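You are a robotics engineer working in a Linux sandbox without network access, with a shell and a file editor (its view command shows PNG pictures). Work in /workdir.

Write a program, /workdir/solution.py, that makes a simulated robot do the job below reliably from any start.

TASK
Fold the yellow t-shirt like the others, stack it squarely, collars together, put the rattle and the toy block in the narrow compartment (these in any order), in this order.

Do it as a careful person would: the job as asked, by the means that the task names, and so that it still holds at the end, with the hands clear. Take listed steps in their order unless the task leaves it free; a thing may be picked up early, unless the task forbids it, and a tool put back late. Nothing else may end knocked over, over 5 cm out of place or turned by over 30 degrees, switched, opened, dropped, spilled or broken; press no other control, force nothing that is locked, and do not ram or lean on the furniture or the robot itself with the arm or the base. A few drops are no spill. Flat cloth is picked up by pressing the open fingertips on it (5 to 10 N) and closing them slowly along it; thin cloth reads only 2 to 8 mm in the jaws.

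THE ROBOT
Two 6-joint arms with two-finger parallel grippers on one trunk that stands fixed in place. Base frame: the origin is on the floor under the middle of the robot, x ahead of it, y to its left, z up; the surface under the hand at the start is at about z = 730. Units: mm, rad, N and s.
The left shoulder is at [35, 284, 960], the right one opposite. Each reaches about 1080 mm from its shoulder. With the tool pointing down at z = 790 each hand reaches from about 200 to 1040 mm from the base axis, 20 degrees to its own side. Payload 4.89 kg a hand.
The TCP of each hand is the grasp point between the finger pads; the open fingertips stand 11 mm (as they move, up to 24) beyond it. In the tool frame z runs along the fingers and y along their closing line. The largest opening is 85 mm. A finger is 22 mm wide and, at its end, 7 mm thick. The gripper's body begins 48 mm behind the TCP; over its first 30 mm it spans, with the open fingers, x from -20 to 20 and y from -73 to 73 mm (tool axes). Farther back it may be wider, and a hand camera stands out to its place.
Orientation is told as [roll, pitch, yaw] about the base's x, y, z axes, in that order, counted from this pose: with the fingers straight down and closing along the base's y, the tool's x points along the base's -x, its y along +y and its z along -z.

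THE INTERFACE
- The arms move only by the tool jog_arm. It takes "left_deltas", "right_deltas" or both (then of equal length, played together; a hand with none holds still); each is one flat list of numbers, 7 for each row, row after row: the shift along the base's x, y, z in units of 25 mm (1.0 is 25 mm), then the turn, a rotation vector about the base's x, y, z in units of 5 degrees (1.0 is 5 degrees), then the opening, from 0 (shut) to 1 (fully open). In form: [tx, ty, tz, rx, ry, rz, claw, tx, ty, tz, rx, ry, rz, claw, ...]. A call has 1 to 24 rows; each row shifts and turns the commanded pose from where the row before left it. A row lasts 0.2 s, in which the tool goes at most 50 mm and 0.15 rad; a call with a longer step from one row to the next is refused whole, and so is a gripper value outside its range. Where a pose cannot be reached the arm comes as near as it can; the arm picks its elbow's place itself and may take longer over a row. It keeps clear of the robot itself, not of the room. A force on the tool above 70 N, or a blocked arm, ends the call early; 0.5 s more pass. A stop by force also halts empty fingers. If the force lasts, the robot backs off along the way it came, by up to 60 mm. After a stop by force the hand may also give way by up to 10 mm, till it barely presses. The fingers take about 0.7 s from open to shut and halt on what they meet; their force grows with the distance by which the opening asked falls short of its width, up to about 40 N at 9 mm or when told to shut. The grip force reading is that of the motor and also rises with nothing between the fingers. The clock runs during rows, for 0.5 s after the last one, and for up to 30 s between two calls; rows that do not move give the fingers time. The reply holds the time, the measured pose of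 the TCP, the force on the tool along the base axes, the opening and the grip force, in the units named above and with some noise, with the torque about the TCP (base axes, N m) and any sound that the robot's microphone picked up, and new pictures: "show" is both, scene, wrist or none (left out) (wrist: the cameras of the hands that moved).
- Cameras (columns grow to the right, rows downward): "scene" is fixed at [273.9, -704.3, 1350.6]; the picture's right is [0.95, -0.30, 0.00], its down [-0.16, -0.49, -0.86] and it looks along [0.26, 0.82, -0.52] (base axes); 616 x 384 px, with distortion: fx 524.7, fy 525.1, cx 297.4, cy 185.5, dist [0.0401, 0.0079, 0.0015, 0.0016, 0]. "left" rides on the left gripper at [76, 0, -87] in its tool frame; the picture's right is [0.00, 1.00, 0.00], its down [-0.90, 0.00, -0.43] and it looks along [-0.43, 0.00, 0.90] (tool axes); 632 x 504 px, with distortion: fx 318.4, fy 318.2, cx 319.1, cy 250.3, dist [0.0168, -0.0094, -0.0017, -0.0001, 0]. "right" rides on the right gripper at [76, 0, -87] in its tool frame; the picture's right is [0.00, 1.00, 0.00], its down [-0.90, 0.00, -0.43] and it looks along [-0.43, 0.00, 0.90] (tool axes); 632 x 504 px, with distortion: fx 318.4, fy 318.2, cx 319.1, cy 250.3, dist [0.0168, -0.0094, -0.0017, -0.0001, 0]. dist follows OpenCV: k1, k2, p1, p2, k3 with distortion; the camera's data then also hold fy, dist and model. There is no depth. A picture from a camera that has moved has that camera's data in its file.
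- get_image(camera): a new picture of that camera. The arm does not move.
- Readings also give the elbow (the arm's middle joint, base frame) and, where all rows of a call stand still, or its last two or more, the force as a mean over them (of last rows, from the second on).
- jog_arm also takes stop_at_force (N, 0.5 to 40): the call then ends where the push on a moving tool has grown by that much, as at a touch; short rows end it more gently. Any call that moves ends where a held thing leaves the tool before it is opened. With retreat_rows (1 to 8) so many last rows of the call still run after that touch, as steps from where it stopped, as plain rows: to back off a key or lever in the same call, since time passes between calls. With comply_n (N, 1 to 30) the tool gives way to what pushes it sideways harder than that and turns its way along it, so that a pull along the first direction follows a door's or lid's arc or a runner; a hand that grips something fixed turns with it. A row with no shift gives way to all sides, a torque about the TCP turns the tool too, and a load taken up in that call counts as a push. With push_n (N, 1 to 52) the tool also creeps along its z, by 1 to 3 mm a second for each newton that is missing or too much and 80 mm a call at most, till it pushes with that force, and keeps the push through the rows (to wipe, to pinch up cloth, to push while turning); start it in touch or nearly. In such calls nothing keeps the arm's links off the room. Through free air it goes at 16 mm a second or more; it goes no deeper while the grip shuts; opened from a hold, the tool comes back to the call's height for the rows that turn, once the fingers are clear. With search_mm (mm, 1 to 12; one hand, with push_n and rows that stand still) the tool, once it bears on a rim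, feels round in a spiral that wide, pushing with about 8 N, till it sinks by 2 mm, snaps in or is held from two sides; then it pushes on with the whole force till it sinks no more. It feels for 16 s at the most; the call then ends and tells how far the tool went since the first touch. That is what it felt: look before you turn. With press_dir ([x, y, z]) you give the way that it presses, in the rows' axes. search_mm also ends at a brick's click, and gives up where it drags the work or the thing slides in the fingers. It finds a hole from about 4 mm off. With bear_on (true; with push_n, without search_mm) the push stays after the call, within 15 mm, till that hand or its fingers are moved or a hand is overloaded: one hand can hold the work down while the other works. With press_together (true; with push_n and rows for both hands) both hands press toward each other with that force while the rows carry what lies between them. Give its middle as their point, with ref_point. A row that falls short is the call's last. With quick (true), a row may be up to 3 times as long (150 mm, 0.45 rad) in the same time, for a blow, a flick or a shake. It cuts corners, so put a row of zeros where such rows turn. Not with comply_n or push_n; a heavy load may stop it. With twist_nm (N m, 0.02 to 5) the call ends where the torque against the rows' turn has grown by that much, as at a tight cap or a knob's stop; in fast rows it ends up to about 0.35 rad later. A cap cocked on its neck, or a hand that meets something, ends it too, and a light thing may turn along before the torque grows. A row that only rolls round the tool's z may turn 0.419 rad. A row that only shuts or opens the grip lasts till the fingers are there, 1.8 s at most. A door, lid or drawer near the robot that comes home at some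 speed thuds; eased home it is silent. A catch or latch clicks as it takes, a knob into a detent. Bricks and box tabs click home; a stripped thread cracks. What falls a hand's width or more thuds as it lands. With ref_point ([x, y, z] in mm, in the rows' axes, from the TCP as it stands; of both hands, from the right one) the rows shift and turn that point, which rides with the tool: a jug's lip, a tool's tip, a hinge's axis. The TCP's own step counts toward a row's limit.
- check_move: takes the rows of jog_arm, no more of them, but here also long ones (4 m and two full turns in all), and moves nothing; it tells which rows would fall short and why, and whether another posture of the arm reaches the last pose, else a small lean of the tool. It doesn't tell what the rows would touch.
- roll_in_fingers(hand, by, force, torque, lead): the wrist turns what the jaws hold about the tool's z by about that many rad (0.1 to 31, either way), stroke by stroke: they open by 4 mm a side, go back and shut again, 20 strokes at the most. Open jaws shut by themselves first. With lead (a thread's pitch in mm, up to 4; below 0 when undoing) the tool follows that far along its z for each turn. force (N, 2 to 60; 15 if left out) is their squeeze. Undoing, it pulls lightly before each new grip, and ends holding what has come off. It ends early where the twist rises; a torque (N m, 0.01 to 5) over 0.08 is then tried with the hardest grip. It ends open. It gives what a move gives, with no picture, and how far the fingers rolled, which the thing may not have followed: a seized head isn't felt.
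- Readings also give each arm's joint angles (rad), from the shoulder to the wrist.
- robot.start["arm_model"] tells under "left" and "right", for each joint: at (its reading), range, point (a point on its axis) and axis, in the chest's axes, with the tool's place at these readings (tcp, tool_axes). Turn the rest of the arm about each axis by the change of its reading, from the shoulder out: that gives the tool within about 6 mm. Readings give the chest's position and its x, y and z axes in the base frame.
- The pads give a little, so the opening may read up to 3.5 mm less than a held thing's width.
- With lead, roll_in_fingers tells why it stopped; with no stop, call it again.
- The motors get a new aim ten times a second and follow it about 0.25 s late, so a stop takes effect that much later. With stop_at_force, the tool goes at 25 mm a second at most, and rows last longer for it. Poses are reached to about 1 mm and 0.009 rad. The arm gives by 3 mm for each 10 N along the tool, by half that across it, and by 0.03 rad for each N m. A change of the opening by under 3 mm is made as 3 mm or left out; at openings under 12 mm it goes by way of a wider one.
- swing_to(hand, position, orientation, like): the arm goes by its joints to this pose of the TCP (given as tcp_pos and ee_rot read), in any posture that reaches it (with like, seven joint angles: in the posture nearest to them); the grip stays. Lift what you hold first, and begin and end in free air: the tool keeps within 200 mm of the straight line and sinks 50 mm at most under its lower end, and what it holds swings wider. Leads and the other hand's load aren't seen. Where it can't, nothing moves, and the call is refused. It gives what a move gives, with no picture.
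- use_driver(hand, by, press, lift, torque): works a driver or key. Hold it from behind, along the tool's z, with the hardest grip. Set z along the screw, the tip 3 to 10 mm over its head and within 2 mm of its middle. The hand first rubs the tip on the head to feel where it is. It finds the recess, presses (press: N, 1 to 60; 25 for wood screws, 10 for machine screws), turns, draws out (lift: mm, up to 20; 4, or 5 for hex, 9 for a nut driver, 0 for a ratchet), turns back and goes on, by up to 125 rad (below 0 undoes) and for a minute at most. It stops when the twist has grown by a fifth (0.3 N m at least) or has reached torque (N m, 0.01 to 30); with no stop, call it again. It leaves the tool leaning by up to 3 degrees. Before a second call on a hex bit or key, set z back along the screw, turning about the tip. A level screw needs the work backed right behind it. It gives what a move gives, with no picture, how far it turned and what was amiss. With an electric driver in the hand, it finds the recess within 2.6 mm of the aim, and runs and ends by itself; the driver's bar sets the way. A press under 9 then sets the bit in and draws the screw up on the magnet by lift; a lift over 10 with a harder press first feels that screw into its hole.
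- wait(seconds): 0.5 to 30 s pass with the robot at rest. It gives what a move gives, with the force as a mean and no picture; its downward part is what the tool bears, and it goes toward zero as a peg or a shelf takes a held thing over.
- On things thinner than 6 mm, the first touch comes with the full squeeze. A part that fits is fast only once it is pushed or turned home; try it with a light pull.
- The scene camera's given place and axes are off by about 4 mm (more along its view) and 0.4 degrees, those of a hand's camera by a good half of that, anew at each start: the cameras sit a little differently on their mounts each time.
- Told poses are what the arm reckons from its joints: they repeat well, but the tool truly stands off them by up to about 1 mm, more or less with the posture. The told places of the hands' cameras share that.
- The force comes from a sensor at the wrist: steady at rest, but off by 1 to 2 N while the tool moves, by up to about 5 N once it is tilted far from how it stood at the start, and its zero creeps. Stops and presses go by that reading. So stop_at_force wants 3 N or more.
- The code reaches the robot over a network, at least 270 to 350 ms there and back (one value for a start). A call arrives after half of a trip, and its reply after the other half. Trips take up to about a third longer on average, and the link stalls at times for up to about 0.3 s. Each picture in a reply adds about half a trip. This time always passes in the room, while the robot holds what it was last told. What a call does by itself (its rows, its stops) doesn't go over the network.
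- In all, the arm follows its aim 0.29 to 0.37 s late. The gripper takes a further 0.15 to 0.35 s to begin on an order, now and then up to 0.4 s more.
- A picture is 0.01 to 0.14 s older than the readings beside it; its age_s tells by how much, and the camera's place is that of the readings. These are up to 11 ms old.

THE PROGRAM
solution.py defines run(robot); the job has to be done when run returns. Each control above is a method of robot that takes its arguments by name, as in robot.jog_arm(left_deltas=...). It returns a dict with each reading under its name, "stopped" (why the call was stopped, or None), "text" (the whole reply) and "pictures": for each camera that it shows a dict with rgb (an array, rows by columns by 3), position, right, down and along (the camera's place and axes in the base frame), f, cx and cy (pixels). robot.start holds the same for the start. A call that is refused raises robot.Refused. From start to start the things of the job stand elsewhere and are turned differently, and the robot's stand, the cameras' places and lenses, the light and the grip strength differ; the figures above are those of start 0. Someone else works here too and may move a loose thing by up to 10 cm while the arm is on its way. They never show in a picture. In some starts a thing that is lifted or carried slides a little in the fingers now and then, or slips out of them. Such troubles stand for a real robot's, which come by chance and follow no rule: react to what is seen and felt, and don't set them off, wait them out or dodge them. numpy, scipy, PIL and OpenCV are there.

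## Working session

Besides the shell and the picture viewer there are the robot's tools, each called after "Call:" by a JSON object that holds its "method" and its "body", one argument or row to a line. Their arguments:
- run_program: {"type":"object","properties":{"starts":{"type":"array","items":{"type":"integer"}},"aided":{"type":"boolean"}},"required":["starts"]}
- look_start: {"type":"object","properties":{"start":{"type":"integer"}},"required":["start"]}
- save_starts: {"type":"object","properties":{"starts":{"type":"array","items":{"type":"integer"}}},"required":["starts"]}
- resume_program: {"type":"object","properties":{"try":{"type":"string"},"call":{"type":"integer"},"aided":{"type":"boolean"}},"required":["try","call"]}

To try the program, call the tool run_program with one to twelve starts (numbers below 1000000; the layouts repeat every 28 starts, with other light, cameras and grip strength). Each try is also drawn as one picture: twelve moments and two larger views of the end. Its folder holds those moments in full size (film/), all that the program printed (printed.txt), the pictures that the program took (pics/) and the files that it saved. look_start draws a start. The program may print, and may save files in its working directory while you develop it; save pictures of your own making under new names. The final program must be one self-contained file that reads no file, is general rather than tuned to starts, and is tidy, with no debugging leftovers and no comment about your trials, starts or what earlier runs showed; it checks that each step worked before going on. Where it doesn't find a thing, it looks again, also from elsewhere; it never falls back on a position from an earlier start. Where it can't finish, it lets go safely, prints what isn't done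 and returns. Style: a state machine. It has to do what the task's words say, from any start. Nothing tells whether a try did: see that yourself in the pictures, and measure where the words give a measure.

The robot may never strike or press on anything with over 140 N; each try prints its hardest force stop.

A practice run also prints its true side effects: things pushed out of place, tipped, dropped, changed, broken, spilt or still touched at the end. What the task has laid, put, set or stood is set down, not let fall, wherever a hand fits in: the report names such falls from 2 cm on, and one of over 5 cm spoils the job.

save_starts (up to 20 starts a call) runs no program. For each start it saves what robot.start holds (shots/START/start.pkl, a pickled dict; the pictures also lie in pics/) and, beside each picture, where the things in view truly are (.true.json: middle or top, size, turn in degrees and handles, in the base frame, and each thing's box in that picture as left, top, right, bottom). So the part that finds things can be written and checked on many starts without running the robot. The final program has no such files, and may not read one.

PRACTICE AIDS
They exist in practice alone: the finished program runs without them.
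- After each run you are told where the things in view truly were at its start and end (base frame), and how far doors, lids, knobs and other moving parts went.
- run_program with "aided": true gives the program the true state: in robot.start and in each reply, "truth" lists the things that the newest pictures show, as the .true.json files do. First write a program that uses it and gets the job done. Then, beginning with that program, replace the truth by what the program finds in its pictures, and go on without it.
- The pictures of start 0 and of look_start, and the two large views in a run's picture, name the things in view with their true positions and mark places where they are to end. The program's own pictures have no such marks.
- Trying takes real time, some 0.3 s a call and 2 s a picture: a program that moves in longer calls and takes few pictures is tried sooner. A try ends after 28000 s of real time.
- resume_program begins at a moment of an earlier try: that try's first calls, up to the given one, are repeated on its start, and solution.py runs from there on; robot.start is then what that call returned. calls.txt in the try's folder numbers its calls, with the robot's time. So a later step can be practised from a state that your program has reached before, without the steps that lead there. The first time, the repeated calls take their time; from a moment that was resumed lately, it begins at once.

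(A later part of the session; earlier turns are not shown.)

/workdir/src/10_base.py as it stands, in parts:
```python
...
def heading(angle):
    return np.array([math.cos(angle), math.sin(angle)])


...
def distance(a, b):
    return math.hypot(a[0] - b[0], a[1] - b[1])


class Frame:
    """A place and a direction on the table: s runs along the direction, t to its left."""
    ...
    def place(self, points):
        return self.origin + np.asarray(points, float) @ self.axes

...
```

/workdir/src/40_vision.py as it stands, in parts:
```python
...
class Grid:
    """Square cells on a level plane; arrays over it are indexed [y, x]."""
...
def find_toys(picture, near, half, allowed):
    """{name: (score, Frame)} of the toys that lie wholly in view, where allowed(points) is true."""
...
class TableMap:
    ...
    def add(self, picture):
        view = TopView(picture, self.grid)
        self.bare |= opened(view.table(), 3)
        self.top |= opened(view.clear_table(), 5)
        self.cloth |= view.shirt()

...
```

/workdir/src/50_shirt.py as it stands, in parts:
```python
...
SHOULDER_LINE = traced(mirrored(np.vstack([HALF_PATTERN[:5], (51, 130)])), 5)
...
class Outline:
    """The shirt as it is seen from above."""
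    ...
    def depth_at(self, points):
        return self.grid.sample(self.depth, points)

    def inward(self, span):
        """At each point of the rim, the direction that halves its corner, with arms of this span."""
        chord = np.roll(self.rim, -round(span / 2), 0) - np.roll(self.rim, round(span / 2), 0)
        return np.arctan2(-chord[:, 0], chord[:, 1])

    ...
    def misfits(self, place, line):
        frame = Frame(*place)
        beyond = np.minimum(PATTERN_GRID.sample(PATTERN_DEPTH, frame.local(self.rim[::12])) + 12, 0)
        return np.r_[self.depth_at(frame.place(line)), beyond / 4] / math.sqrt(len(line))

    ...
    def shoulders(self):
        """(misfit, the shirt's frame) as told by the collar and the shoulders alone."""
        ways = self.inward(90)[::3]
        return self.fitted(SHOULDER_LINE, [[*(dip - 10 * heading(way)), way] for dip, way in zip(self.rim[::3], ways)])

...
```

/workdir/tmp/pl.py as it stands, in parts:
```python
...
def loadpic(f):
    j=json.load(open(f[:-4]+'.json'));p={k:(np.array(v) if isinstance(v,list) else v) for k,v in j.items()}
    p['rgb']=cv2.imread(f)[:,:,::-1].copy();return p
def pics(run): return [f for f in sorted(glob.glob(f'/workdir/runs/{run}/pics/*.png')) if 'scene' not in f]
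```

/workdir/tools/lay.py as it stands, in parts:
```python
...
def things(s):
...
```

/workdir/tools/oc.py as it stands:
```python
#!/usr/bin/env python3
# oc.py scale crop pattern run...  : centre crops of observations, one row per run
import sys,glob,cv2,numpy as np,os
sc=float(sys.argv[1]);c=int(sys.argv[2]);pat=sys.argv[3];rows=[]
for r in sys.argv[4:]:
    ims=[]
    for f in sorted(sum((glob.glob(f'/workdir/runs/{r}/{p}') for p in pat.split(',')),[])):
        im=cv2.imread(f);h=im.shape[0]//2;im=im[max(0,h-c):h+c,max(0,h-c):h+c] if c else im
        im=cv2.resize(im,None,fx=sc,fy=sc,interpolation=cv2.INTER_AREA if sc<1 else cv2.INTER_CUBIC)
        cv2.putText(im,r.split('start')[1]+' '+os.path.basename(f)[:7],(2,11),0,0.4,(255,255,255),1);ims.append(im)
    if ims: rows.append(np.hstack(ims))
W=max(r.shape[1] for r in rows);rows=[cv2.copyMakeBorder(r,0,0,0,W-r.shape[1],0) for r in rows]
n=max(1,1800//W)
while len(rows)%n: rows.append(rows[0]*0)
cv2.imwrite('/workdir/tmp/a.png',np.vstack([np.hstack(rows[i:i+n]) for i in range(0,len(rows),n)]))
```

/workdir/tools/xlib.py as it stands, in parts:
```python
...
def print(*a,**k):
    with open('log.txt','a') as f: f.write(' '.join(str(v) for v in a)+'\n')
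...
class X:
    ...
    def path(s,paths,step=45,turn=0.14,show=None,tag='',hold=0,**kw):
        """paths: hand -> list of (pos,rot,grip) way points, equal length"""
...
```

View /workdir/tmp/b.png

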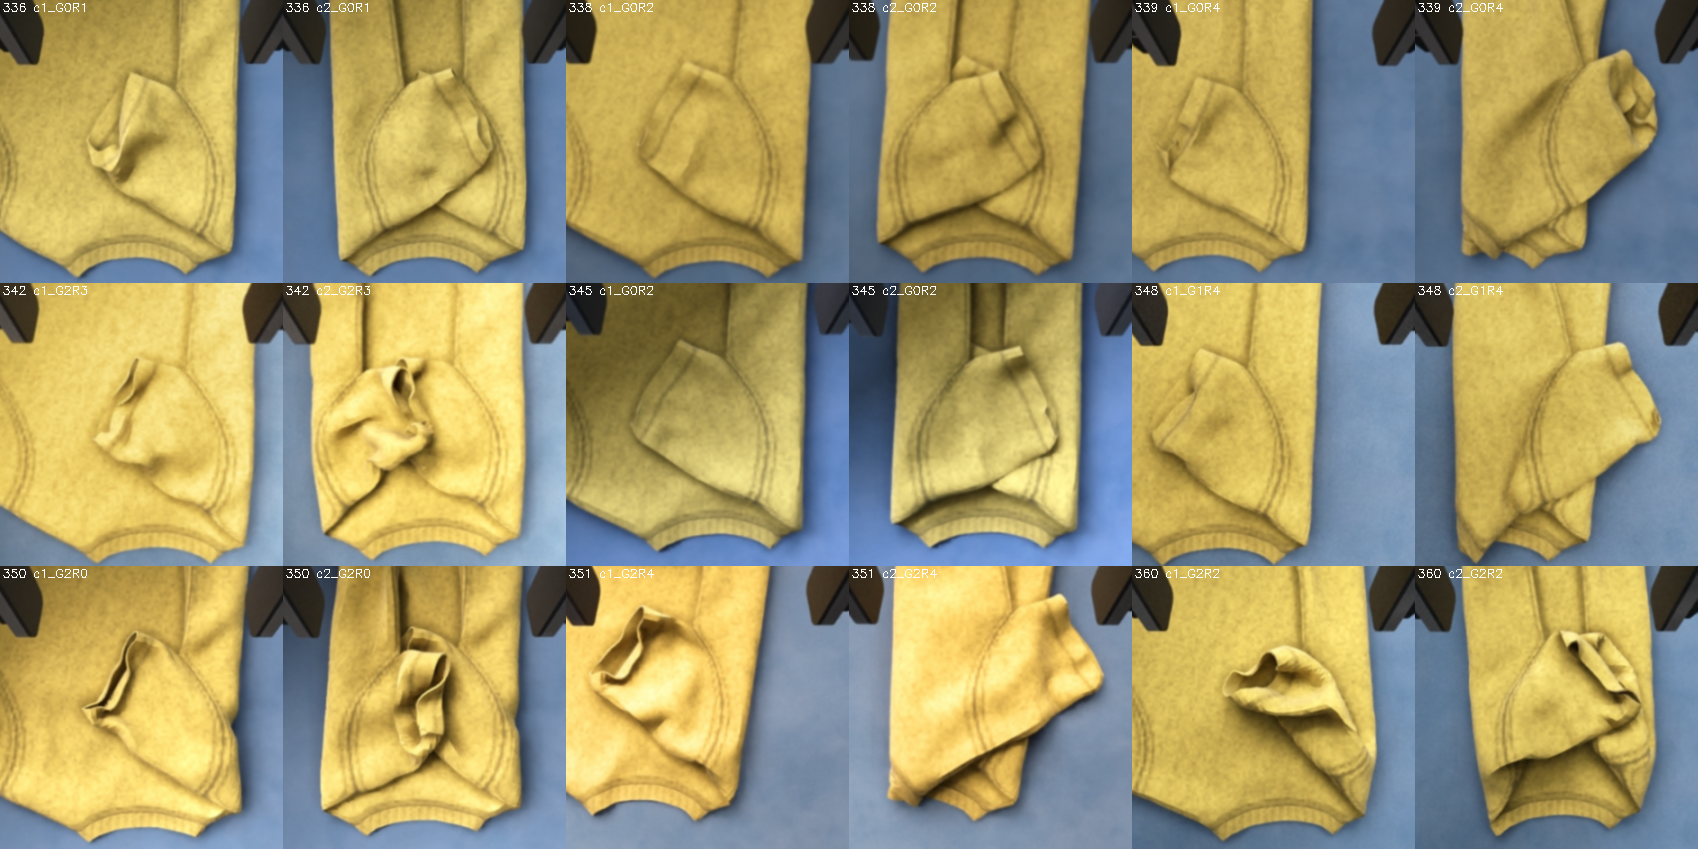

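View /workdir/tmp/a.png

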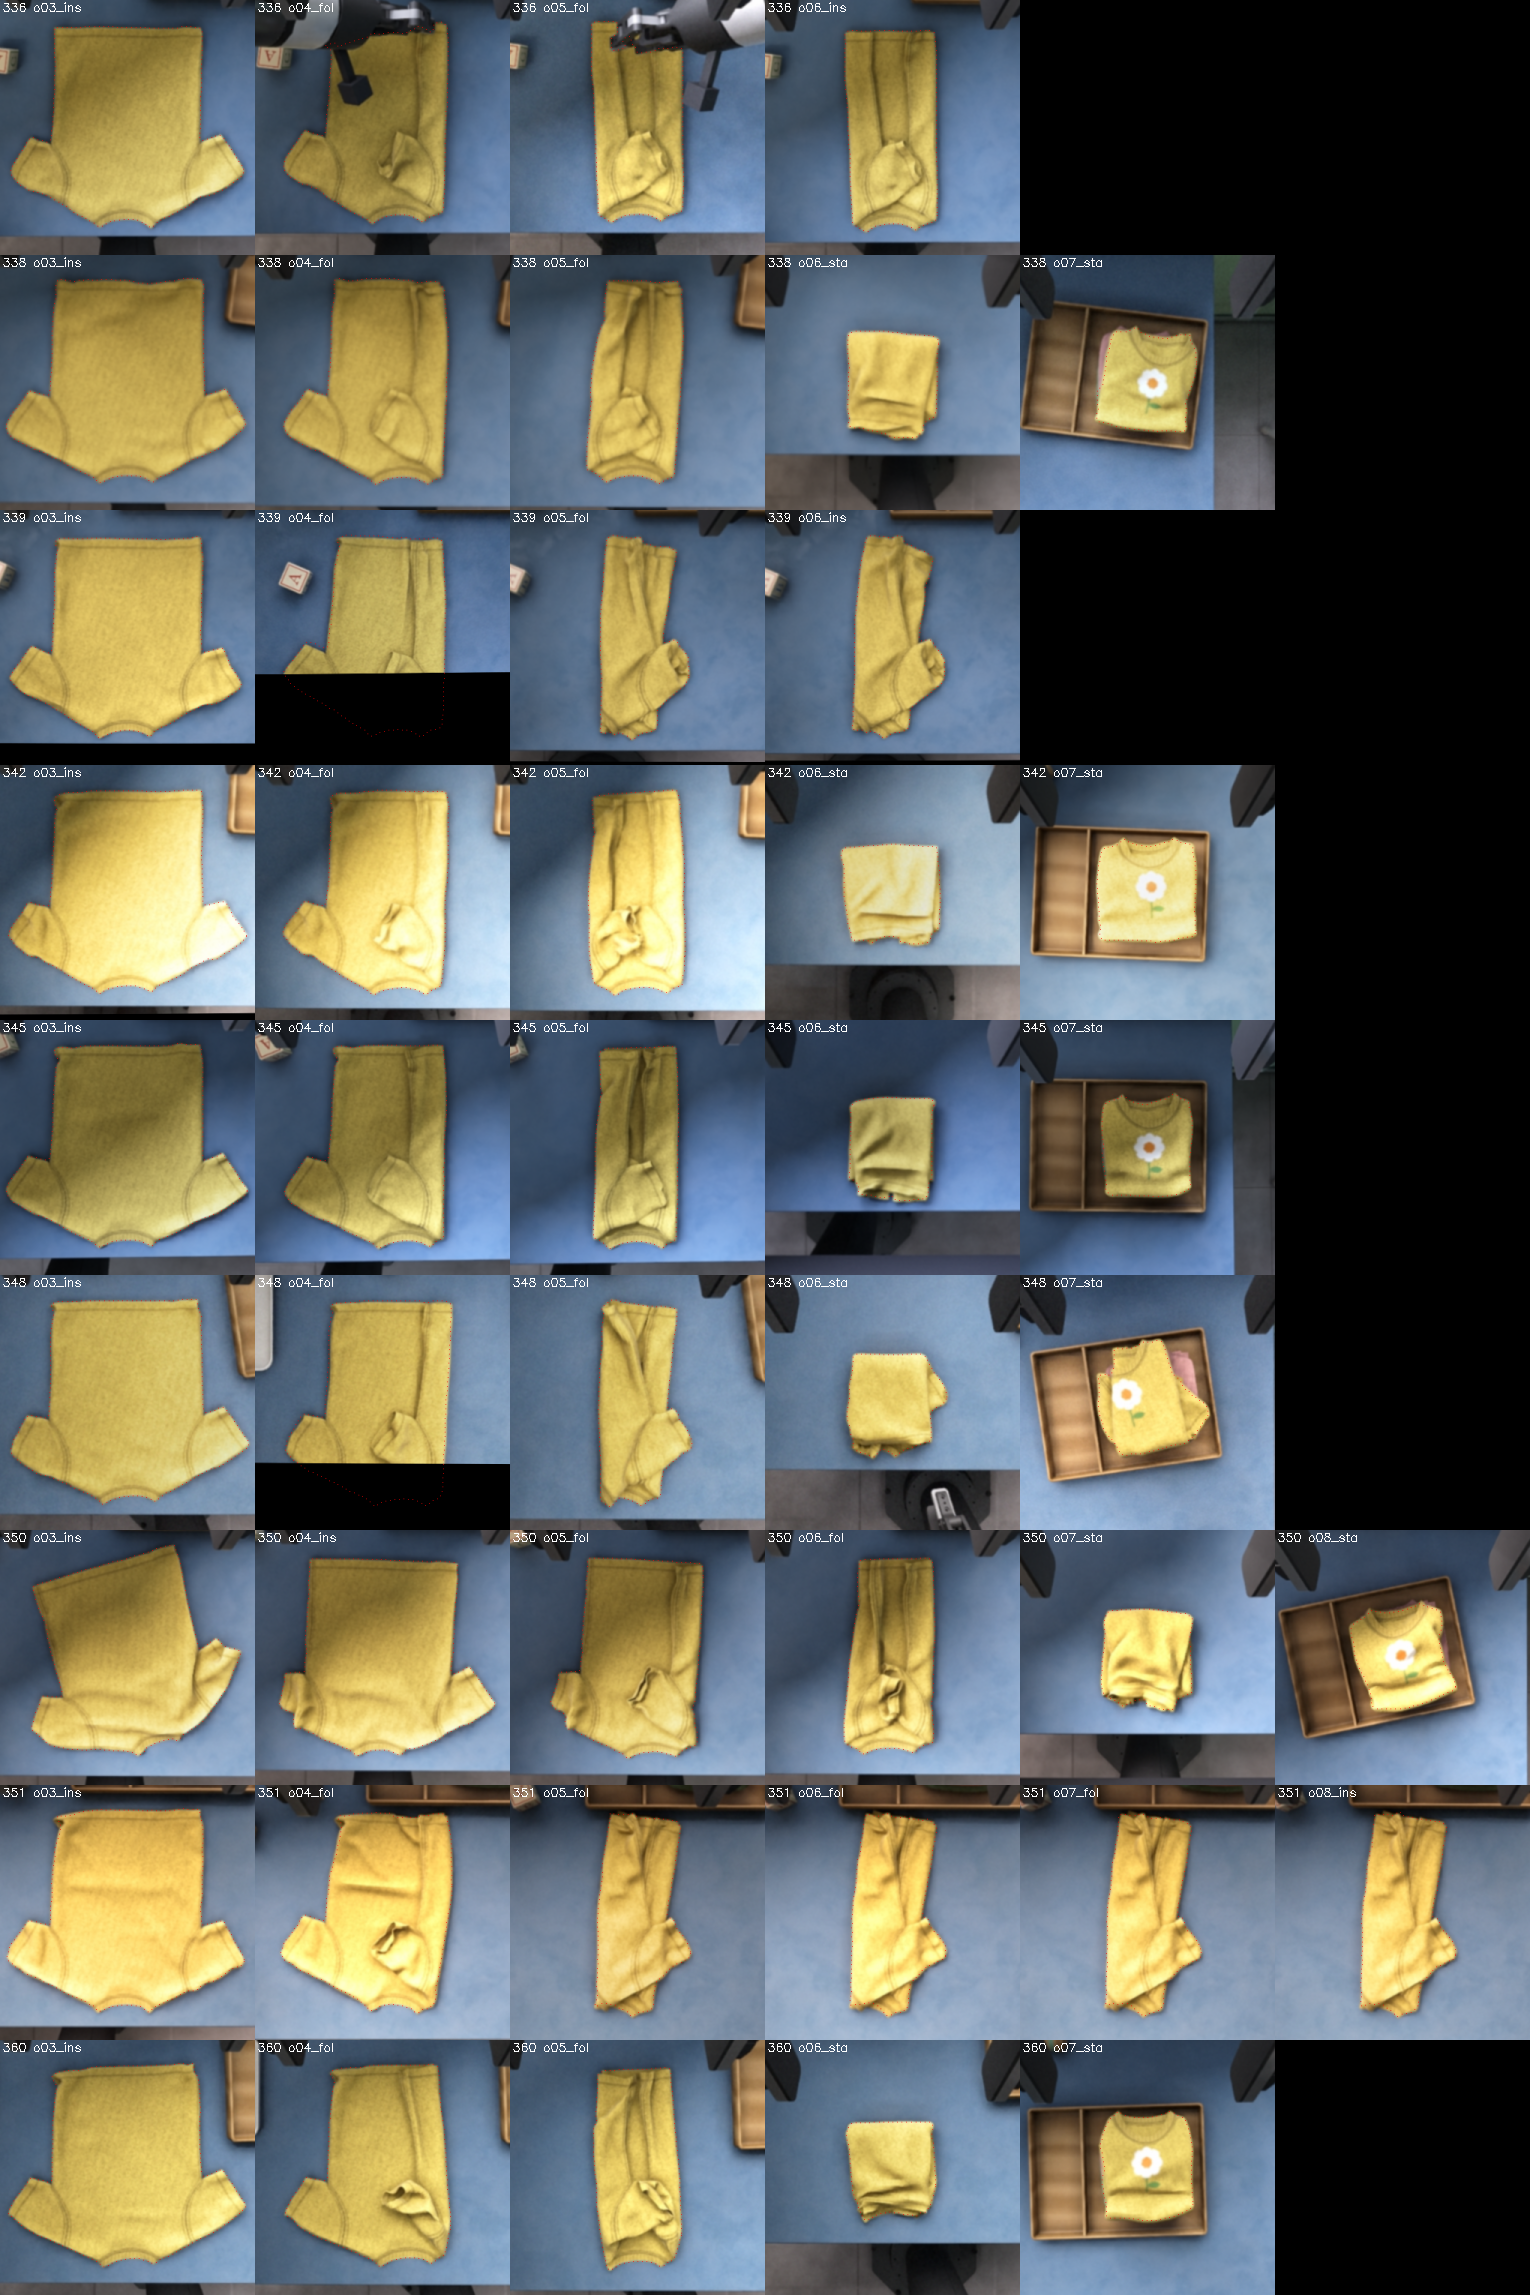

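```bash
cd /workdir; tools/oc.py 1.0 0 'vL*.png,vF*.png' 029_start338 029_start342 029_start345 029_start350 029_start360 029_start348; for s in 338 345 342; do echo == $s; sed -n '/== FOLD_SIDES/,$p' runs/029_start$s/log.txt | grep -vE "truth|outline|carry" | cut -c1-260; done
```

```text
== 338
== FOLD_SIDES call 55 t=160 real 494
    plan left [658 -79 760 y-1 l0] [658 -74 780 y-1 l0] [659 -62 797 y-1 l0] [659 -45 806 y-1 l0] [659 -28 802 y-1 l0] [659 -16 787 y-1 l0] [659 -12 766 y-1 l0]
    plan right [424 -148 760 y-1 l0] [424 -144 764 y-1 l0] [424 -70 839 y-1 l0] [425 -40 847 y-1 l0] [425 -10 842 y-1 l0] [426 64 776 y-1 l0] [426 69 768 y-1 l0]
    pinch left[658 -78 757 y-0 l0] w2.8 right[424 -148 756 y-0 l0] w2.5
VAR 0 2 67
== FOLD_SIDES call 69 t=192 real 601
    plan left [417 224 760 y-1 l0] [417 220 764 y-1 l0] [416 149 835 y-1 l0] [416 120 843 y-1 l0] [416 91 838 y-1 l0] [415 21 776 y-1 l0] [415 16 768 y-1 l0]
    plan right [663 140 760 y-1 l0] [663 136 780 y-1 l0] [663 124 797 y-1 l0] [663 107 806 y-1 l0] [663 90 802 y-1 l0] [663 78 787 y-1 l0] [663 73 766 y-1 l0]
    pinch left[417 223 756 y-1 l0] w1.9 right[664 140 756 y-1 l1] w2.5
== FOLD_HALF call 83 t=231 real 764
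    squared  (F(502 40 -5) 356.2 157.9)
    hem width 132 middle 1
    plan left [668 81 761 y-95 l0] [662 82 767 y-95 l0] [558 90 869 y-95 l0] [515 94 881 y-95 l0] [472 97 874 y-95 l0] [367 105 786 y-95 l0] [361 106 775 y-95 l0]
    plan right [666 -28 761 y85 l10] [660 -28 767 y85 l10] [551 -19 869 y85 l10] [506 -15 881 y85 l10] [461 -12 874 y85 l10] [352 -3 786 y85 l10] [345 -3 775 y85 l10]
    pinch left[668 81 758 y-95 l0] w5.3 right[667 -28 758 y85 l10] w4.3
== STACK call 92 t=260 real 920
    squared  (F(406 45 -1) 184.3 157.5)
    plan left [487 102 764 y-91 l0] [487 102 790 y-91 l0] [402 104 900 y-91 l0] [382 104 990 y-91 l0] [797 -300 1002 y-94 l39] [797 -300 959 y-94 l36] [718 -294 894 y-94 l18] [665 -290 846 y-94 l6] [628 -287 812 y-94 l0]
    plan right [480 -15 764 y89 l0] [480 -15 790 y89 l0] [395 -14 900 y89 l0] [375 -14 990 y89 l0] [788 -418 1002 y86 l0] [788 -418 959 y86 l0] [709 -412 894 y86 l0] [656 -408 846 y86 l0] [620 -405 812 y86 l0]
    pinch left[487 102 763 y-91 l0] w6.8 right[481 -14 762 y89 l0] w6.8
    tray F(696 -299 -7) pile F(691 -351 -4) toys {'rattle': F(760 66 292), 'toy block': F(902 225 43)} edges [ 284.  983. -472.] {'trail': F(416 -4 0), 'spread': F(572 116 20), 'flat': F(320 44 0)}
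== CHECK
    squared  (F(686 -360 168) 181.1 164.0)
RESULT 0 2 67 edges [ -4. -11.  -5.  -6.] turn -7.6
stopped (dev)
end call 118 t=340 real 1168
== 345
== FOLD_SIDES call 53 t=147 real 434
    plan left [587 -257 760 y-0 l0] [587 -252 780 y-0 l0] [588 -237 797 y-0 l0] [588 -218 806 y-0 l0] [588 -198 802 y-0 l0] [588 -184 787 y-0 l0] [588 -179 766 y-0 l0]
    plan right [348 -334 760 y-0 l0] [348 -329 764 y-0 l0] [349 -254 841 y-0 l0] [349 -222 849 y-0 l0] [349 -191 844 y-0 l0] [349 -115 776 y-0 l0] [350 -111 768 y-0 l0]
    pinch left[587 -257 756 y-0 l0] w2.3 right[349 -333 756 y-0 l0] w2.3
VAR 0 2 78
== FOLD_SIDES call 68 t=194 real 569
    plan left [349 41 760 y-0 l0] [349 37 764 y-0 l0] [349 -33 835 y-0 l0] [349 -62 844 y-0 l0] [348 -92 839 y-0 l0] [348 -162 776 y-0 l0] [348 -166 768 y-0 l0]
    plan right [590 -40 760 y-0 l0] [590 -46 780 y-0 l0] [589 -60 797 y-0 l0] [589 -79 806 y-0 l0] [589 -99 802 y-0 l0] [589 -113 787 y-0 l0] [589 -118 766 y-0 l0]
    pinch left[350 40 756 y-1 l0] w3.1 right[590 -41 756 y-0 l0] w2.7
== FOLD_HALF call 83 t=236 real 728
    squared  (F(432 -143 -1) 353.2 145.1)
    hem width 134 middle 2
    plan left [594 -89 761 y-91 l10] [588 -89 767 y-91 l10] [486 -87 869 y-91 l10] [444 -87 881 y-91 l10] [401 -86 874 y-91 l10] [299 -84 786 y-91 l10] [293 -84 775 y-91 l10]
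    plan right [599 -199 761 y89 l0] [592 -199 767 y89 l0] [485 -197 869 y89 l0] [441 -196 881 y89 l0] [397 -195 874 y89 l0] [290 -193 786 y89 l0] [283 -193 775 y89 l0]
    pinch left[595 -90 757 y-91 l10] w3.5 right[599 -199 757 y89 l0] w3.9
== STACK call 92 t=264 real 860
    squared  (F(347 -142 -1) 178.4 145.4)
    plan right [768 -165 766 y0 l0] [654 -165 766 y-2 l0]
    plan left [420 -84 764 y-91 l0] [420 -84 790 y-91 l0] [335 -83 900 y-91 l0] [315 -82 990 y-91 l0] [760 -311 996 y-88 l33] [760 -311 953 y-88 l30] [680 -314 888 y-88 l15] [627 -316 840 y-88 l6] [597 -318 812 y-88 l0]
    plan right [423 -202 764 y89 l0] [423 -202 790 y89 l0] [338 -201 900 y89 l0] [318 -200 990 y89 l0] [765 -429 996 y92 l0] [765 -429 953 y92 l0] [685 -432 888 y92 l0] [632 -434 840 y92 l0] [601 -435 812 y92 l0]
    pinch left[420 -85 763 y-91 l0] w6.2 right[424 -201 762 y89 l0] w5.1
    tray F(663 -321 -1) pile F(663 -374 2) toys {'rattle': F(825 -78 237), 'toy block': F(610 66 21)} edges [ 228.  939. -487.] {'trail': F(360 5 0), 'spread': F(552 -175 10), 'flat': F(252 -139 0)}
== CHECK
    squared  (F(665 -373 180) 178.2 157.4)
RESULT 0 2 78 edges [ 1.  2.  0. -3.] turn -1.9
stopped (dev)
end call 126 t=368 real 1186
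== 342
== FOLD_SIDES call 48 t=133 real 440
    plan left [748 -73 760 y-0 l10] [748 -69 780 y-0 l10] [748 -57 797 y-0 l10] [748 -40 806 y-0 l10] [748 -23 802 y-0 l10] [748 -11 787 y-0 l10] [748 -6 766 y-0 l10]
    plan right [535 -131 760 y31 l0] [535 -127 763 y30 l0] [535 -63 828 y9 l0] [535 -37 835 y-0 l0] [535 -11 831 y-9 l0] [535 53 775 y-30 l0] [535 56 768 y-31 l0]
    pinch left[747 -74 758 y0 l10] w3.2 right[536 -131 756 y31 l1] w4.0
VAR 2 3 67
== FOLD_SIDES call 61 t=172 real 598
    plan left [540 205 760 y-31 l10] [540 201 762 y-30 l10] [540 146 819 y-9 l10] [540 123 826 y-0 l10] [540 100 822 y9 l10] [540 44 774 y30 l10] [540 41 768 y31 l10]
    plan right [745 140 760 y-0 l0] [745 135 780 y-0 l0] [745 123 797 y-0 l0] [745 106 806 y-0 l0] [745 90 802 y-0 l0] [745 77 787 y-0 l0] [745 73 766 y-0 l0]
    pinch left[542 204 757 y-31 l10] w2.9 right[746 139 756 y-0 l0] w3.2
== FOLD_HALF call 74 t=212 real 787
    squared  (F(592 47 -0) 355.5 168.0)
    hem width 152 middle 1
    plan left [753 104 761 y-90 l0] [747 104 767 y-90 l0] [644 103 869 y-90 l0] [601 103 881 y-90 l0] [558 103 874 y-90 l0] [455 103 786 y-90 l0] [449 103 775 y-90 l0]
    plan right [761 -9 761 y90 l10] [755 -9 767 y90 l10] [646 -10 869 y90 l10] [601 -10 881 y90 l10] [556 -10 874 y90 l10] [447 -10 786 y90 l10] [441 -10 775 y90 l10]
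    pinch left[754 104 758 y-90 l0] w2.9 right[762 -8 758 y90 l10] w5.2
== STACK call 82 t=240 real 920
    squared  (F(509 45 3) 176.2 167.9)
    plan right [793 -134 766 y-3 l0] [733 -14 766 y-3 l0]
    plan left [582 108 764 y-87 l0] [582 108 790 y-87 l0] [497 104 900 y-87 l0] [477 103 990 y-87 l0] [835 -161 994 y-89 l21] [835 -161 951 y-89 l21] [755 -162 886 y-89 l3] [702 -163 838 y-89 l0] [674 -163 812 y-89 l0]
    plan right [584 -10 764 y93 l0] [584 -10 790 y93 l0] [499 -14 900 y93 l0] [479 -15 990 y93 l0] [836 -279 994 y91 l0] [836 -279 951 y91 l0] [756 -280 886 y91 l0] [703 -281 838 y91 l0] [675 -281 812 y91 l0]
    pinch left[582 108 762 y-87 l0] w6.8 right[583 -10 762 y93 l0] w4.8
    tray F(738 -169 -2) pile F(738 -221 1) toys {'rattle': F(959 5 285), 'toy block': F(859 227 45)} edges [ 384. 1087. -456.] {'trail': F(516 -0 0), 'spread': F(624 120 20), 'flat': F(408 48 0)}
== CHECK
    squared  (F(743 -218 180) 178.2 171.1)
RESULT 2 3 67 edges [ 5. -0.  5.  8.] turn -0.3
stopped (dev)
end call 118 t=338 real 1185
```

View /workdir/tmp/a.png

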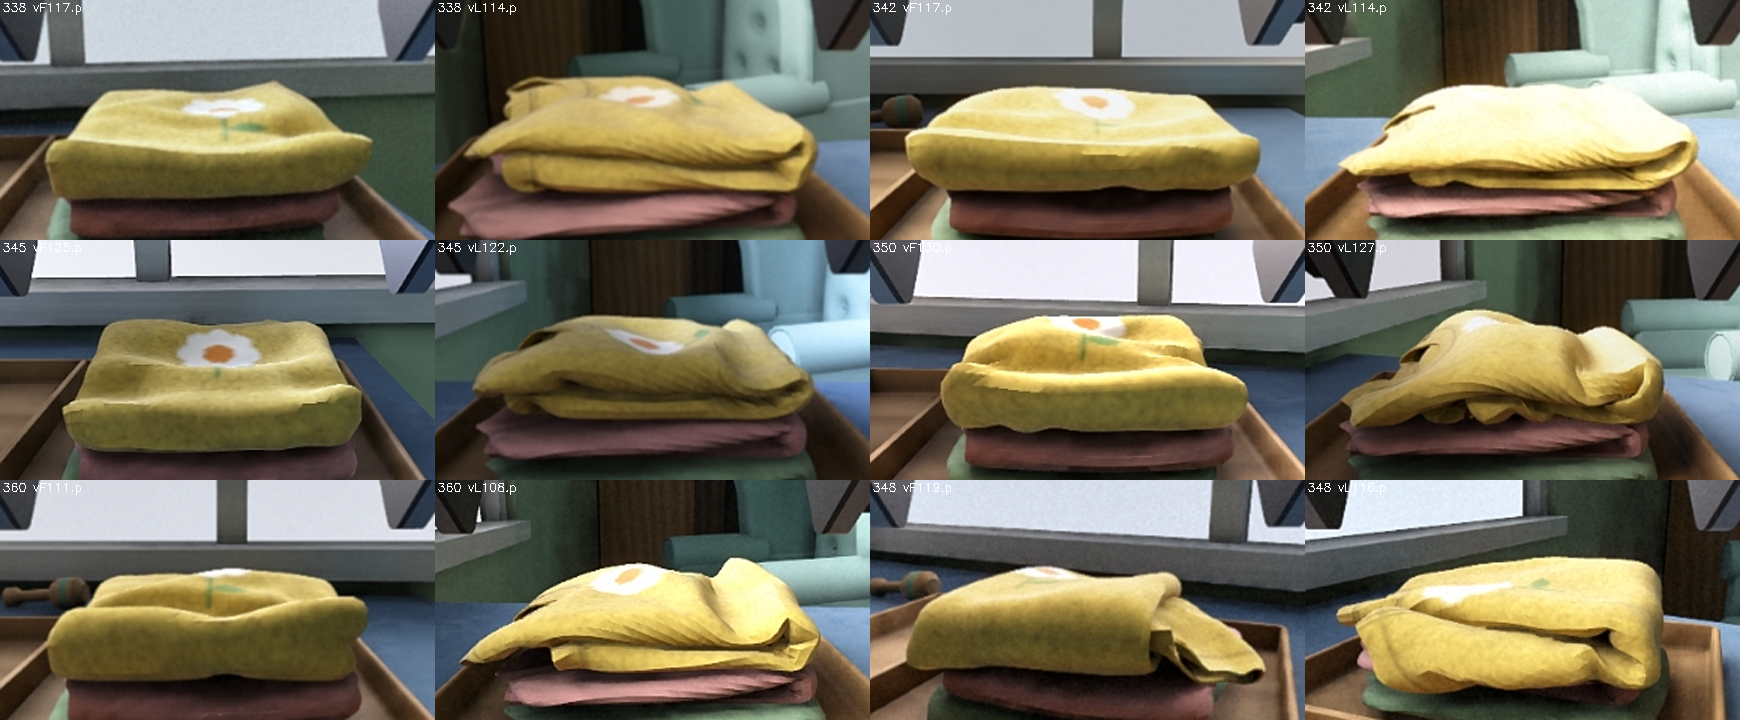

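```bash
cd /workdir; tools/oc.py 0.9 0 'o02*.png' 029_start344 029_start347 029_start336 029_start338 029_start339 029_start342 029_start345 029_start348 029_start350 029_start351 029_start360; for s in 344 347 336 338 339 342 345 348 350 351 360; do echo == $s $(sed -n '/== SPREAD/,/== LAY_FLAT/p' runs/029_start$s/log.txt | grep -E "shoulders|shows|whole" | tr '\n' ' '); done; cut -c1-250 runs/029_start337/log.txt | head -30; grep -E "tray F|TEXT" runs/029_start351/log.txt | cut -c1-700
```

```text
== 344 shoulders (7.9 F(328 -89 -3))
== 347 shoulders (7.4 F(370 130 7))
== 336 shoulders (3.8 F(339 7 -29)) shows_print False whole (45.0 F(276 -87 -8))
== 338 shoulders (4.2 F(345 153 -21)) shows_print False whole (44.3 F(308 129 -16))
== 339 shoulders (3.6 F(454 -8 -21)) shows_print False whole (44.3 F(403 -119 3))
== 342 shoulders (4.7 F(398 159 -21)) shows_print False whole (43.5 F(360 64 -2))
== 345 shoulders (4.7 F(330 -103 -29)) shows_print False whole (42.4 F(273 -206 -7))
== 348 shoulders (4.1 F(349 282 -22)) shows_print False whole (42.5 F(309 186 -1))
== 350 shoulders (6.9 F(398 90 -48)) shows_print False whole (14.8 F(481 126 -98))
== 351 shoulders (3.5 F(337 7 -30)) shows_print False whole (44.1 F(296 -16 -29))
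== 360 shoulders (4.3 F(337 250 -21)) shows_print False whole (44.8 F(291 145 2))
== SURVEY call 0 t=0 real 0
    truth [628.0, -180.0, 753.0] top 800.0 open 0.25 corners [[666.0, -284.0, 738.0], [699.0, -130.0, 732.0], [580.0, -103.0, 738.0], [522.0, -199.0, 733.0]]
    tray F(863 -108 0) pile F(865 -160 3) toys {'rattle': F(1043 62 268), 'toy block': F(845 219 18)} edges [ 480. 1187. -269.] None
== MAKE_ROOM call 14 t=29 real 30
  !! Setback the rattle doesn't keep its place | line 1194
== MAKE_ROOM call 30 t=78 real 87
  !! Setback the rattle doesn't keep its place | line 1194
== MAKE_ROOM call 50 t=141 real 155
stopped (dev)
end call 50 t=141 real 155
    tray F(659 -186 3) pile F(664 -239 5) toys {'rattle': F(670 202 225), 'toy block': F(712 80 27)} edges [ 288.  979. -353.] None
    tray F(809 -186 0) pile F(811 -239 2) toys {'rattle': F(670 202 225), 'toy block': F(712 80 27)} edges [ 288.  979. -353.] {'trail': F(420 -5 0), 'spread': F(552 -65 10), 'flat': F(312 -113 0)}
    TEXT clock: 240.9 | left_tcp_pos: [677.2, -73.9, 778.2] | left_ee_rot: [0.016, -0.004, -1.635] | left_contact_force: [-0.6, 1.0, 5.2] | left_ft_torque: [-0.07, 0.02, -0.01] | left_gripper_width: 34.6 | left_gripper_force: 0.1 | left_joint angles: [0.506, 0.918, 0.0, 1.185, 2.121, 1.574, -1.129] | left_elbow: [352.0, 250.1, 1218.0] | right_tcp_pos: [663.2, -184.7, 773.9] | right_ee_rot: [-0.002, -0.173, 1.503] | right_contact_force: [0.5, 0.3, -0.2] | right_ft_torque: [-0.05, 0.05, 0.02] | right_gripper_width: 33.9 | right_gripper_force: 0.0 | right_joint angles: [0.098, 0.641, 0.0, 1.77, 2.442, 1.4, -1.401] | right_elbow: [312.0, -388.0, 1301.1] | left joints allow a turn about the tool'
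    TEXT clock: 261.1 | left_tcp_pos: [673.8, -73.4, 778.9] | left_ee_rot: [0.002, -0.002, -1.649] | left_contact_force: [-1.2, 1.5, 3.0] | left_ft_torque: [-0.04, 0.0, 0.02] | left_gripper_width: 33.9 | left_gripper_force: 0.1 | left_joint angles: [0.506, 0.916, 0.0, 1.183, 2.101, 1.569, -1.143] | left_elbow: [351.9, 250.0, 1218.0] | right_tcp_pos: [663.4, -183.8, 777.6] | right_ee_rot: [0.005, -0.173, 1.496] | right_contact_force: [-0.2, -0.5, -1.5] | right_ft_torque: [0.09, -0.01, 0.01] | right_gripper_width: 34.6 | right_gripper_force: 0.0 | right_joint angles: [0.099, 0.635, 0.0, 1.763, 2.424, 1.4, -1.396] | right_elbow: [310.9, -387.8, 1302.3] | left joints allow a turn about the tool'
```

View /workdir/tmp/a.png

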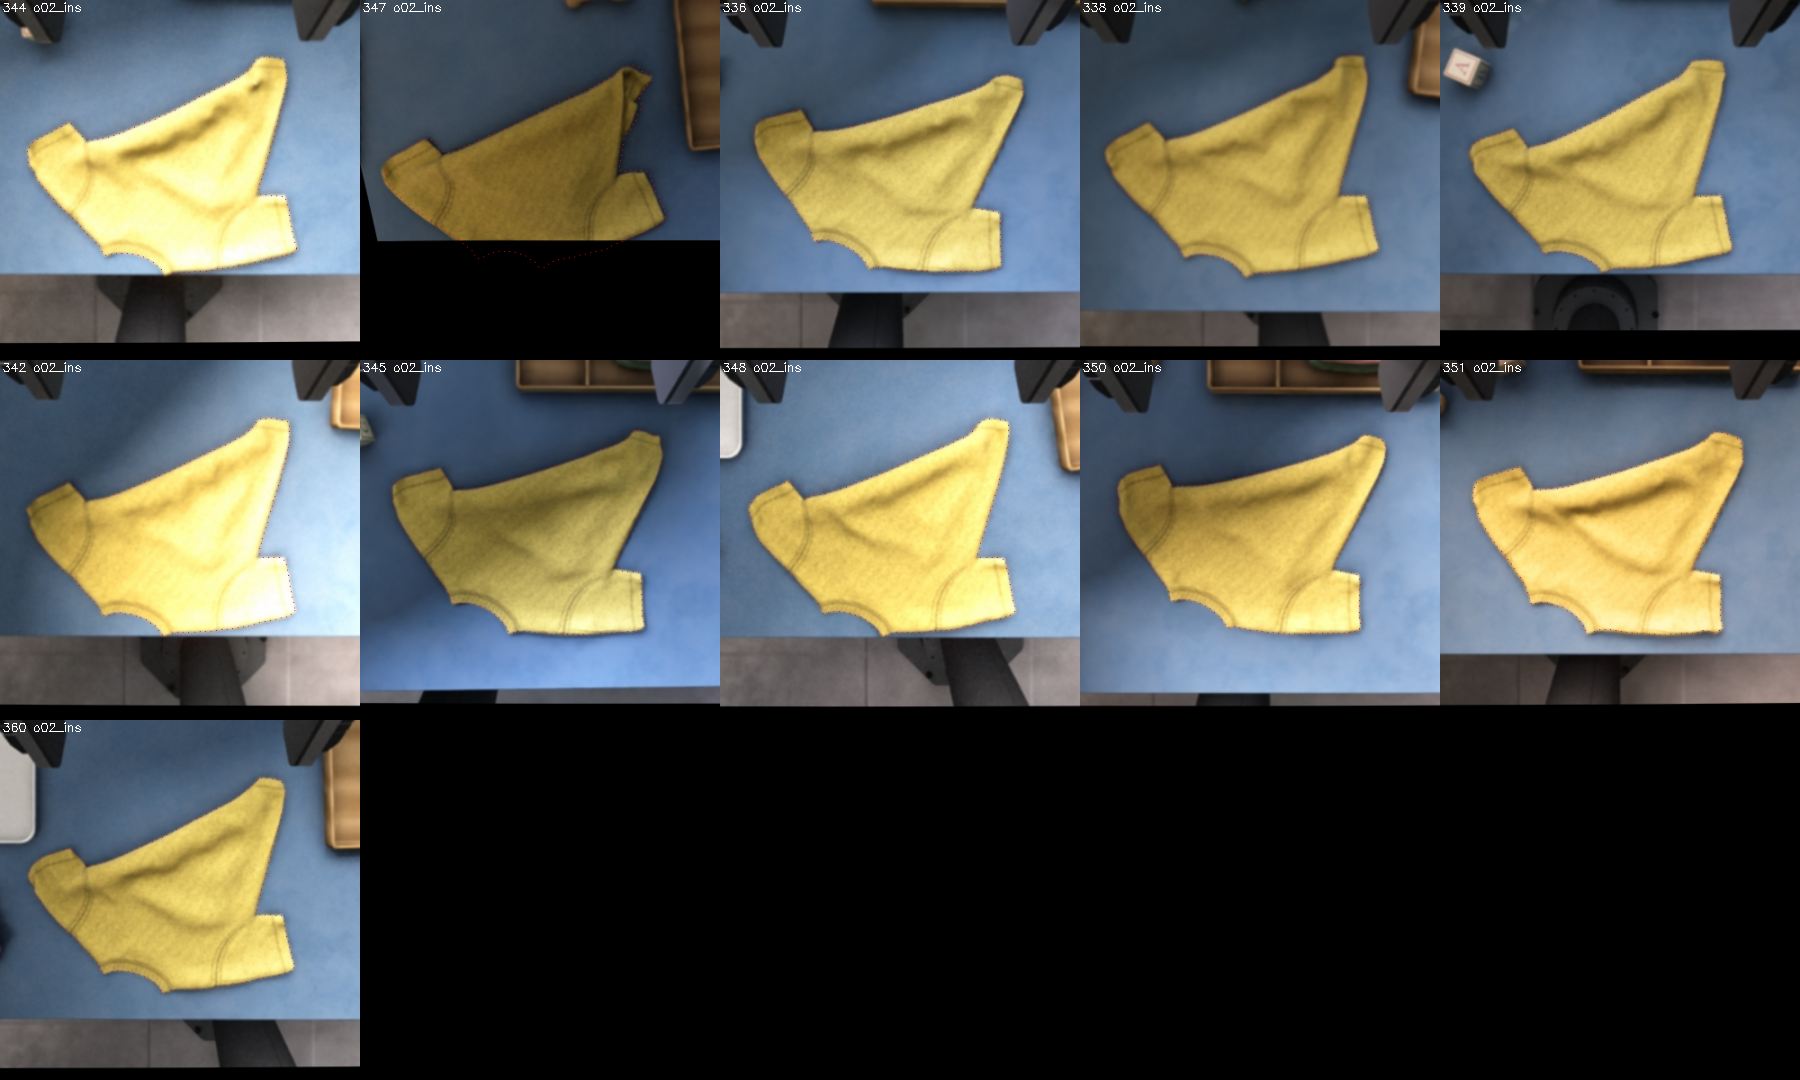

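```bash
cd /workdir; cat tmp/pl.py; cat > tmp/ds.py <<'E'
exec(open('/workdir/tmp/pl.py').read())
import pickle,zlib,glob,hashlib,time
def outlines():
    seen=set();out=[]
    for f in sorted(glob.glob('/workdir/runs/0[12]*/s*_*.bin')):
        if not any(k in f for k in('LAY_FLAT','HANG','FOLD_SIDES')): continue
        try: d=pickle.loads(zlib.decompress(open(f,'rb').read()))
        except Exception as e: continue
        v=d.get('outline')
        if not isinstance(v,tuple): continue
        h=hashlib.md5(v[3].tobytes()).hexdigest()
        if h in seen: continue
        seen.add(h);half=v[3].shape[0]*v[2]/2
        if 'FOLD_SIDES' in f and len(d.get('sides_to_fold',[]))<2: continue
        out.append((f[14:],Outline(Grid(v[1]+half,half,v[2]),v[3],v[3]&False)))
    return out
E
cat > tmp/t5.py <<'E'
exec(open('/workdir/tmp/ds.py').read())
O=outlines();print(len(O))
def new(self):
    ways=self.inward(90)[::2]
    guesses=[[*(dip-10*heading(way+turn)),way+turn] for dip,way in zip(self.rim[::2],ways) for turn in (-0.2,0,0.2)]
    guesses=sorted(guesses,key=lambda p:np.abs(self.misfits(p,SHOULDER_LINE)).sum())
    pick=[]
    for g in guesses:
        if all(distance(g,h)>15 for h in pick): pick.append(g)
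        if len(pick)==10:break
    fits=[optimize.least_squares(self.misfits,g,args=(SHOULDER_LINE,),loss='soft_l1',f_scale=0.4,x_scale=[1,1,0.01],max_nfev=30) for g in pick]
    fits.sort(key=lambda f:f.cost)
    b=fits[0];oth=[f for f in fits if distance(f.x,b.x)>20]
    d=self.depth_at(Frame(*b.x).place(SHOULDER_LINE))
    return np.linalg.norm(b.fun),Frame(*b.x),b.cost,(oth[0].cost if oth else 99),np.sqrt((d**2).mean())
for f,o in O:
    m,fr=o.shoulders();t=time.time();m2,f2,c,c2,rm=new(o)
    if o.area>55000 and (distance(fr.origin,f2.origin)>5 or m2>4.9 or c2<1.5*c): print(f,'area %.0f old %.1f new %.1f d=%.0f cost %.1f next %.1f line %.1f  %.2fs'%(o.area,m,m2,distance(fr.origin,f2.origin),c,c2,rm,time.time()-t))
E
python3 tmp/t5.py
```

```text
import glob,json,cv2,numpy as np,os
exec(''.join(open(f).read() for f in sorted(glob.glob('/workdir/src/[1-7]0_*.py'))))
def loadpic(f):
    j=json.load(open(f[:-4]+'.json'));p={k:(np.array(v) if isinstance(v,list) else v) for k,v in j.items()}
    p['rgb']=cv2.imread(f)[:,:,::-1].copy();return p
def pics(run): return [f for f in sorted(glob.glob(f'/workdir/runs/{run}/pics/*.png')) if 'scene' not in f]
109
025_start4/s040_HANG.bin area 76149 old 7.5 new 4.5 d=89 cost 5.8 next 12.1 line 4.5  0.12s
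027_start0/s127_HANG.bin area 77234 old 7.9 new 7.9 d=7 cost 14.0 next 15.0 line 7.9  0.12s
027_start0/s145_HANG.bin area 70182 old 11.2 new 11.2 d=265 cost 21.0 next 21.2 line 10.7  0.13s
027_start14/s042_HANG.bin area 72911 old 5.9 new 4.2 d=92 cost 5.3 next 8.1 line 4.2  0.13s
027_start14/s060_HANG.bin area 72317 old 6.7 new 4.3 d=92 cost 5.3 next 9.9 line 4.3  0.12s
027_start24/s037_HANG.bin area 63371 old 5.9 new 5.3 d=223 cost 7.6 next 8.4 line 5.1  0.13s
027_start24/s044_HANG.bin area 61974 old 7.0 new 5.5 d=242 cost 6.9 next 8.0 line 5.1  0.15s
028_start10/s150_HANG.bin area 74232 old 9.3 new 9.3 d=0 cost 15.9 next 18.1 line 8.8  0.16s
028_start19/s084_LAY_FLAT.bin area 73530 old 6.9 new 6.9 d=0 cost 10.7 next 11.8 line 6.9  0.16s
028_start19/s095_HANG.bin area 73467 old 10.0 new 10.2 d=4 cost 17.7 next 19.7 line 10.1  0.14s
028_start19/s147_LAY_FLAT.bin area 69998 old 5.8 new 3.8 d=107 cost 4.6 next 8.7 line 3.8  0.13s
028_start22/s074_LAY_FLAT.bin area 75398 old 5.5 new 5.5 d=0 cost 7.7 next 11.3 line 5.5  0.15s
028_start22/s085_HANG.bin area 76534 old 11.5 new 11.0 d=261 cost 20.1 next 20.2 line 10.8  0.12s
028_start22/s114_HANG.bin area 62683 old 9.7 new 9.8 d=2 cost 17.9 next 18.6 line 9.7  0.14s
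028_start22/s132_HANG.bin area 61898 old 10.7 new 10.9 d=172 cost 19.4 next 20.7 line 10.3  0.13s
028_start7/s056_LAY_FLAT.bin area 68108 old 6.9 new 4.2 d=90 cost 5.3 next 10.1 line 4.2  0.12s
029_start344/s042_HANG.bin area 73701 old 7.9 new 4.8 d=89 cost 6.2 next 12.9 line 4.8  0.14s
029_start347/s039_HANG.bin area 66755 old 7.4 new 4.9 d=90 cost 6.3 next 11.4 line 4.8  0.14s
029_start350/s042_LAY_FLAT.bin area 72187 old 6.9 new 5.0 d=86 cost 6.6 next 10.9 line 5.0  0.13s
```

```bash
cd /workdir; cat > tmp/t6.py <<'E'
exec(open('/workdir/tmp/pl.py').read())
ims=[]
for f in pics('029_start337')[5:13]:
    p=loadpic(f)
    r=find_toys(p,np.array([1043,62]),190,lambda q:(q[...,0]<1183)&(q[...,1]>-269)&~((q[...,0]<990)&(q[...,1]<58)))
    print(f[-14:],p['position'].round(),p['along'].round(2),{k:(round(s,2),fr.origin.round(),round(math.degrees(fr.angle))) for k,(s,fr) in r.items()})
    ims.append(cv2.resize(cv2.imread(f),None,fx=.7,fy=.7))
cv2.imwrite('tmp/a.png',np.vstack([np.hstack(ims[:4]),np.hstack(ims[4:8])]))
E
python3 tmp/t6.py; python3 -c "
import sys;sys.path.insert(0,'tools');import lay
for t in lay.things(1): print(t if not isinstance(t,dict) else {k:t[k] for k in t if k in('name','centre','turn','size')})" | cut -c1-200
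```

```text
s/015_left.png [ 664.  450. 1199.] [ 0.  0. -1.] {}
s/018_left.png [ 794.  453. 1117.] [ 0.57 -0.   -0.82] {}
s/021_left.png [973. 108. 932.] [ 0.28 -0.3  -0.91] {}
s/024_left.png [853.  61. 976.] [ 0.66  0.   -0.75] {'rattle': (np.float64(0.75), array([1042.,   64.]), 267)}
s/027_left.png [975. 113. 933.] [ 0.28 -0.31 -0.91] {}
s/030_left.png [851.  63. 976.] [ 0.67 -0.   -0.74] {'rattle': (np.float64(0.73), array([1042.,   63.]), 268)}
s/033_left.png [973. 112. 932.] [ 0.27 -0.31 -0.91] {}
s/036_left.png [851.  62. 976.] [ 0.67  0.   -0.74] {'rattle': (np.float64(0.72), array([1042.,   63.]), 268)}
baby t-shirt
rattle
narrow compartment
toy block
napkin
tealight holder
folded baby t-shirt
lower
gift tray
walnut block
```

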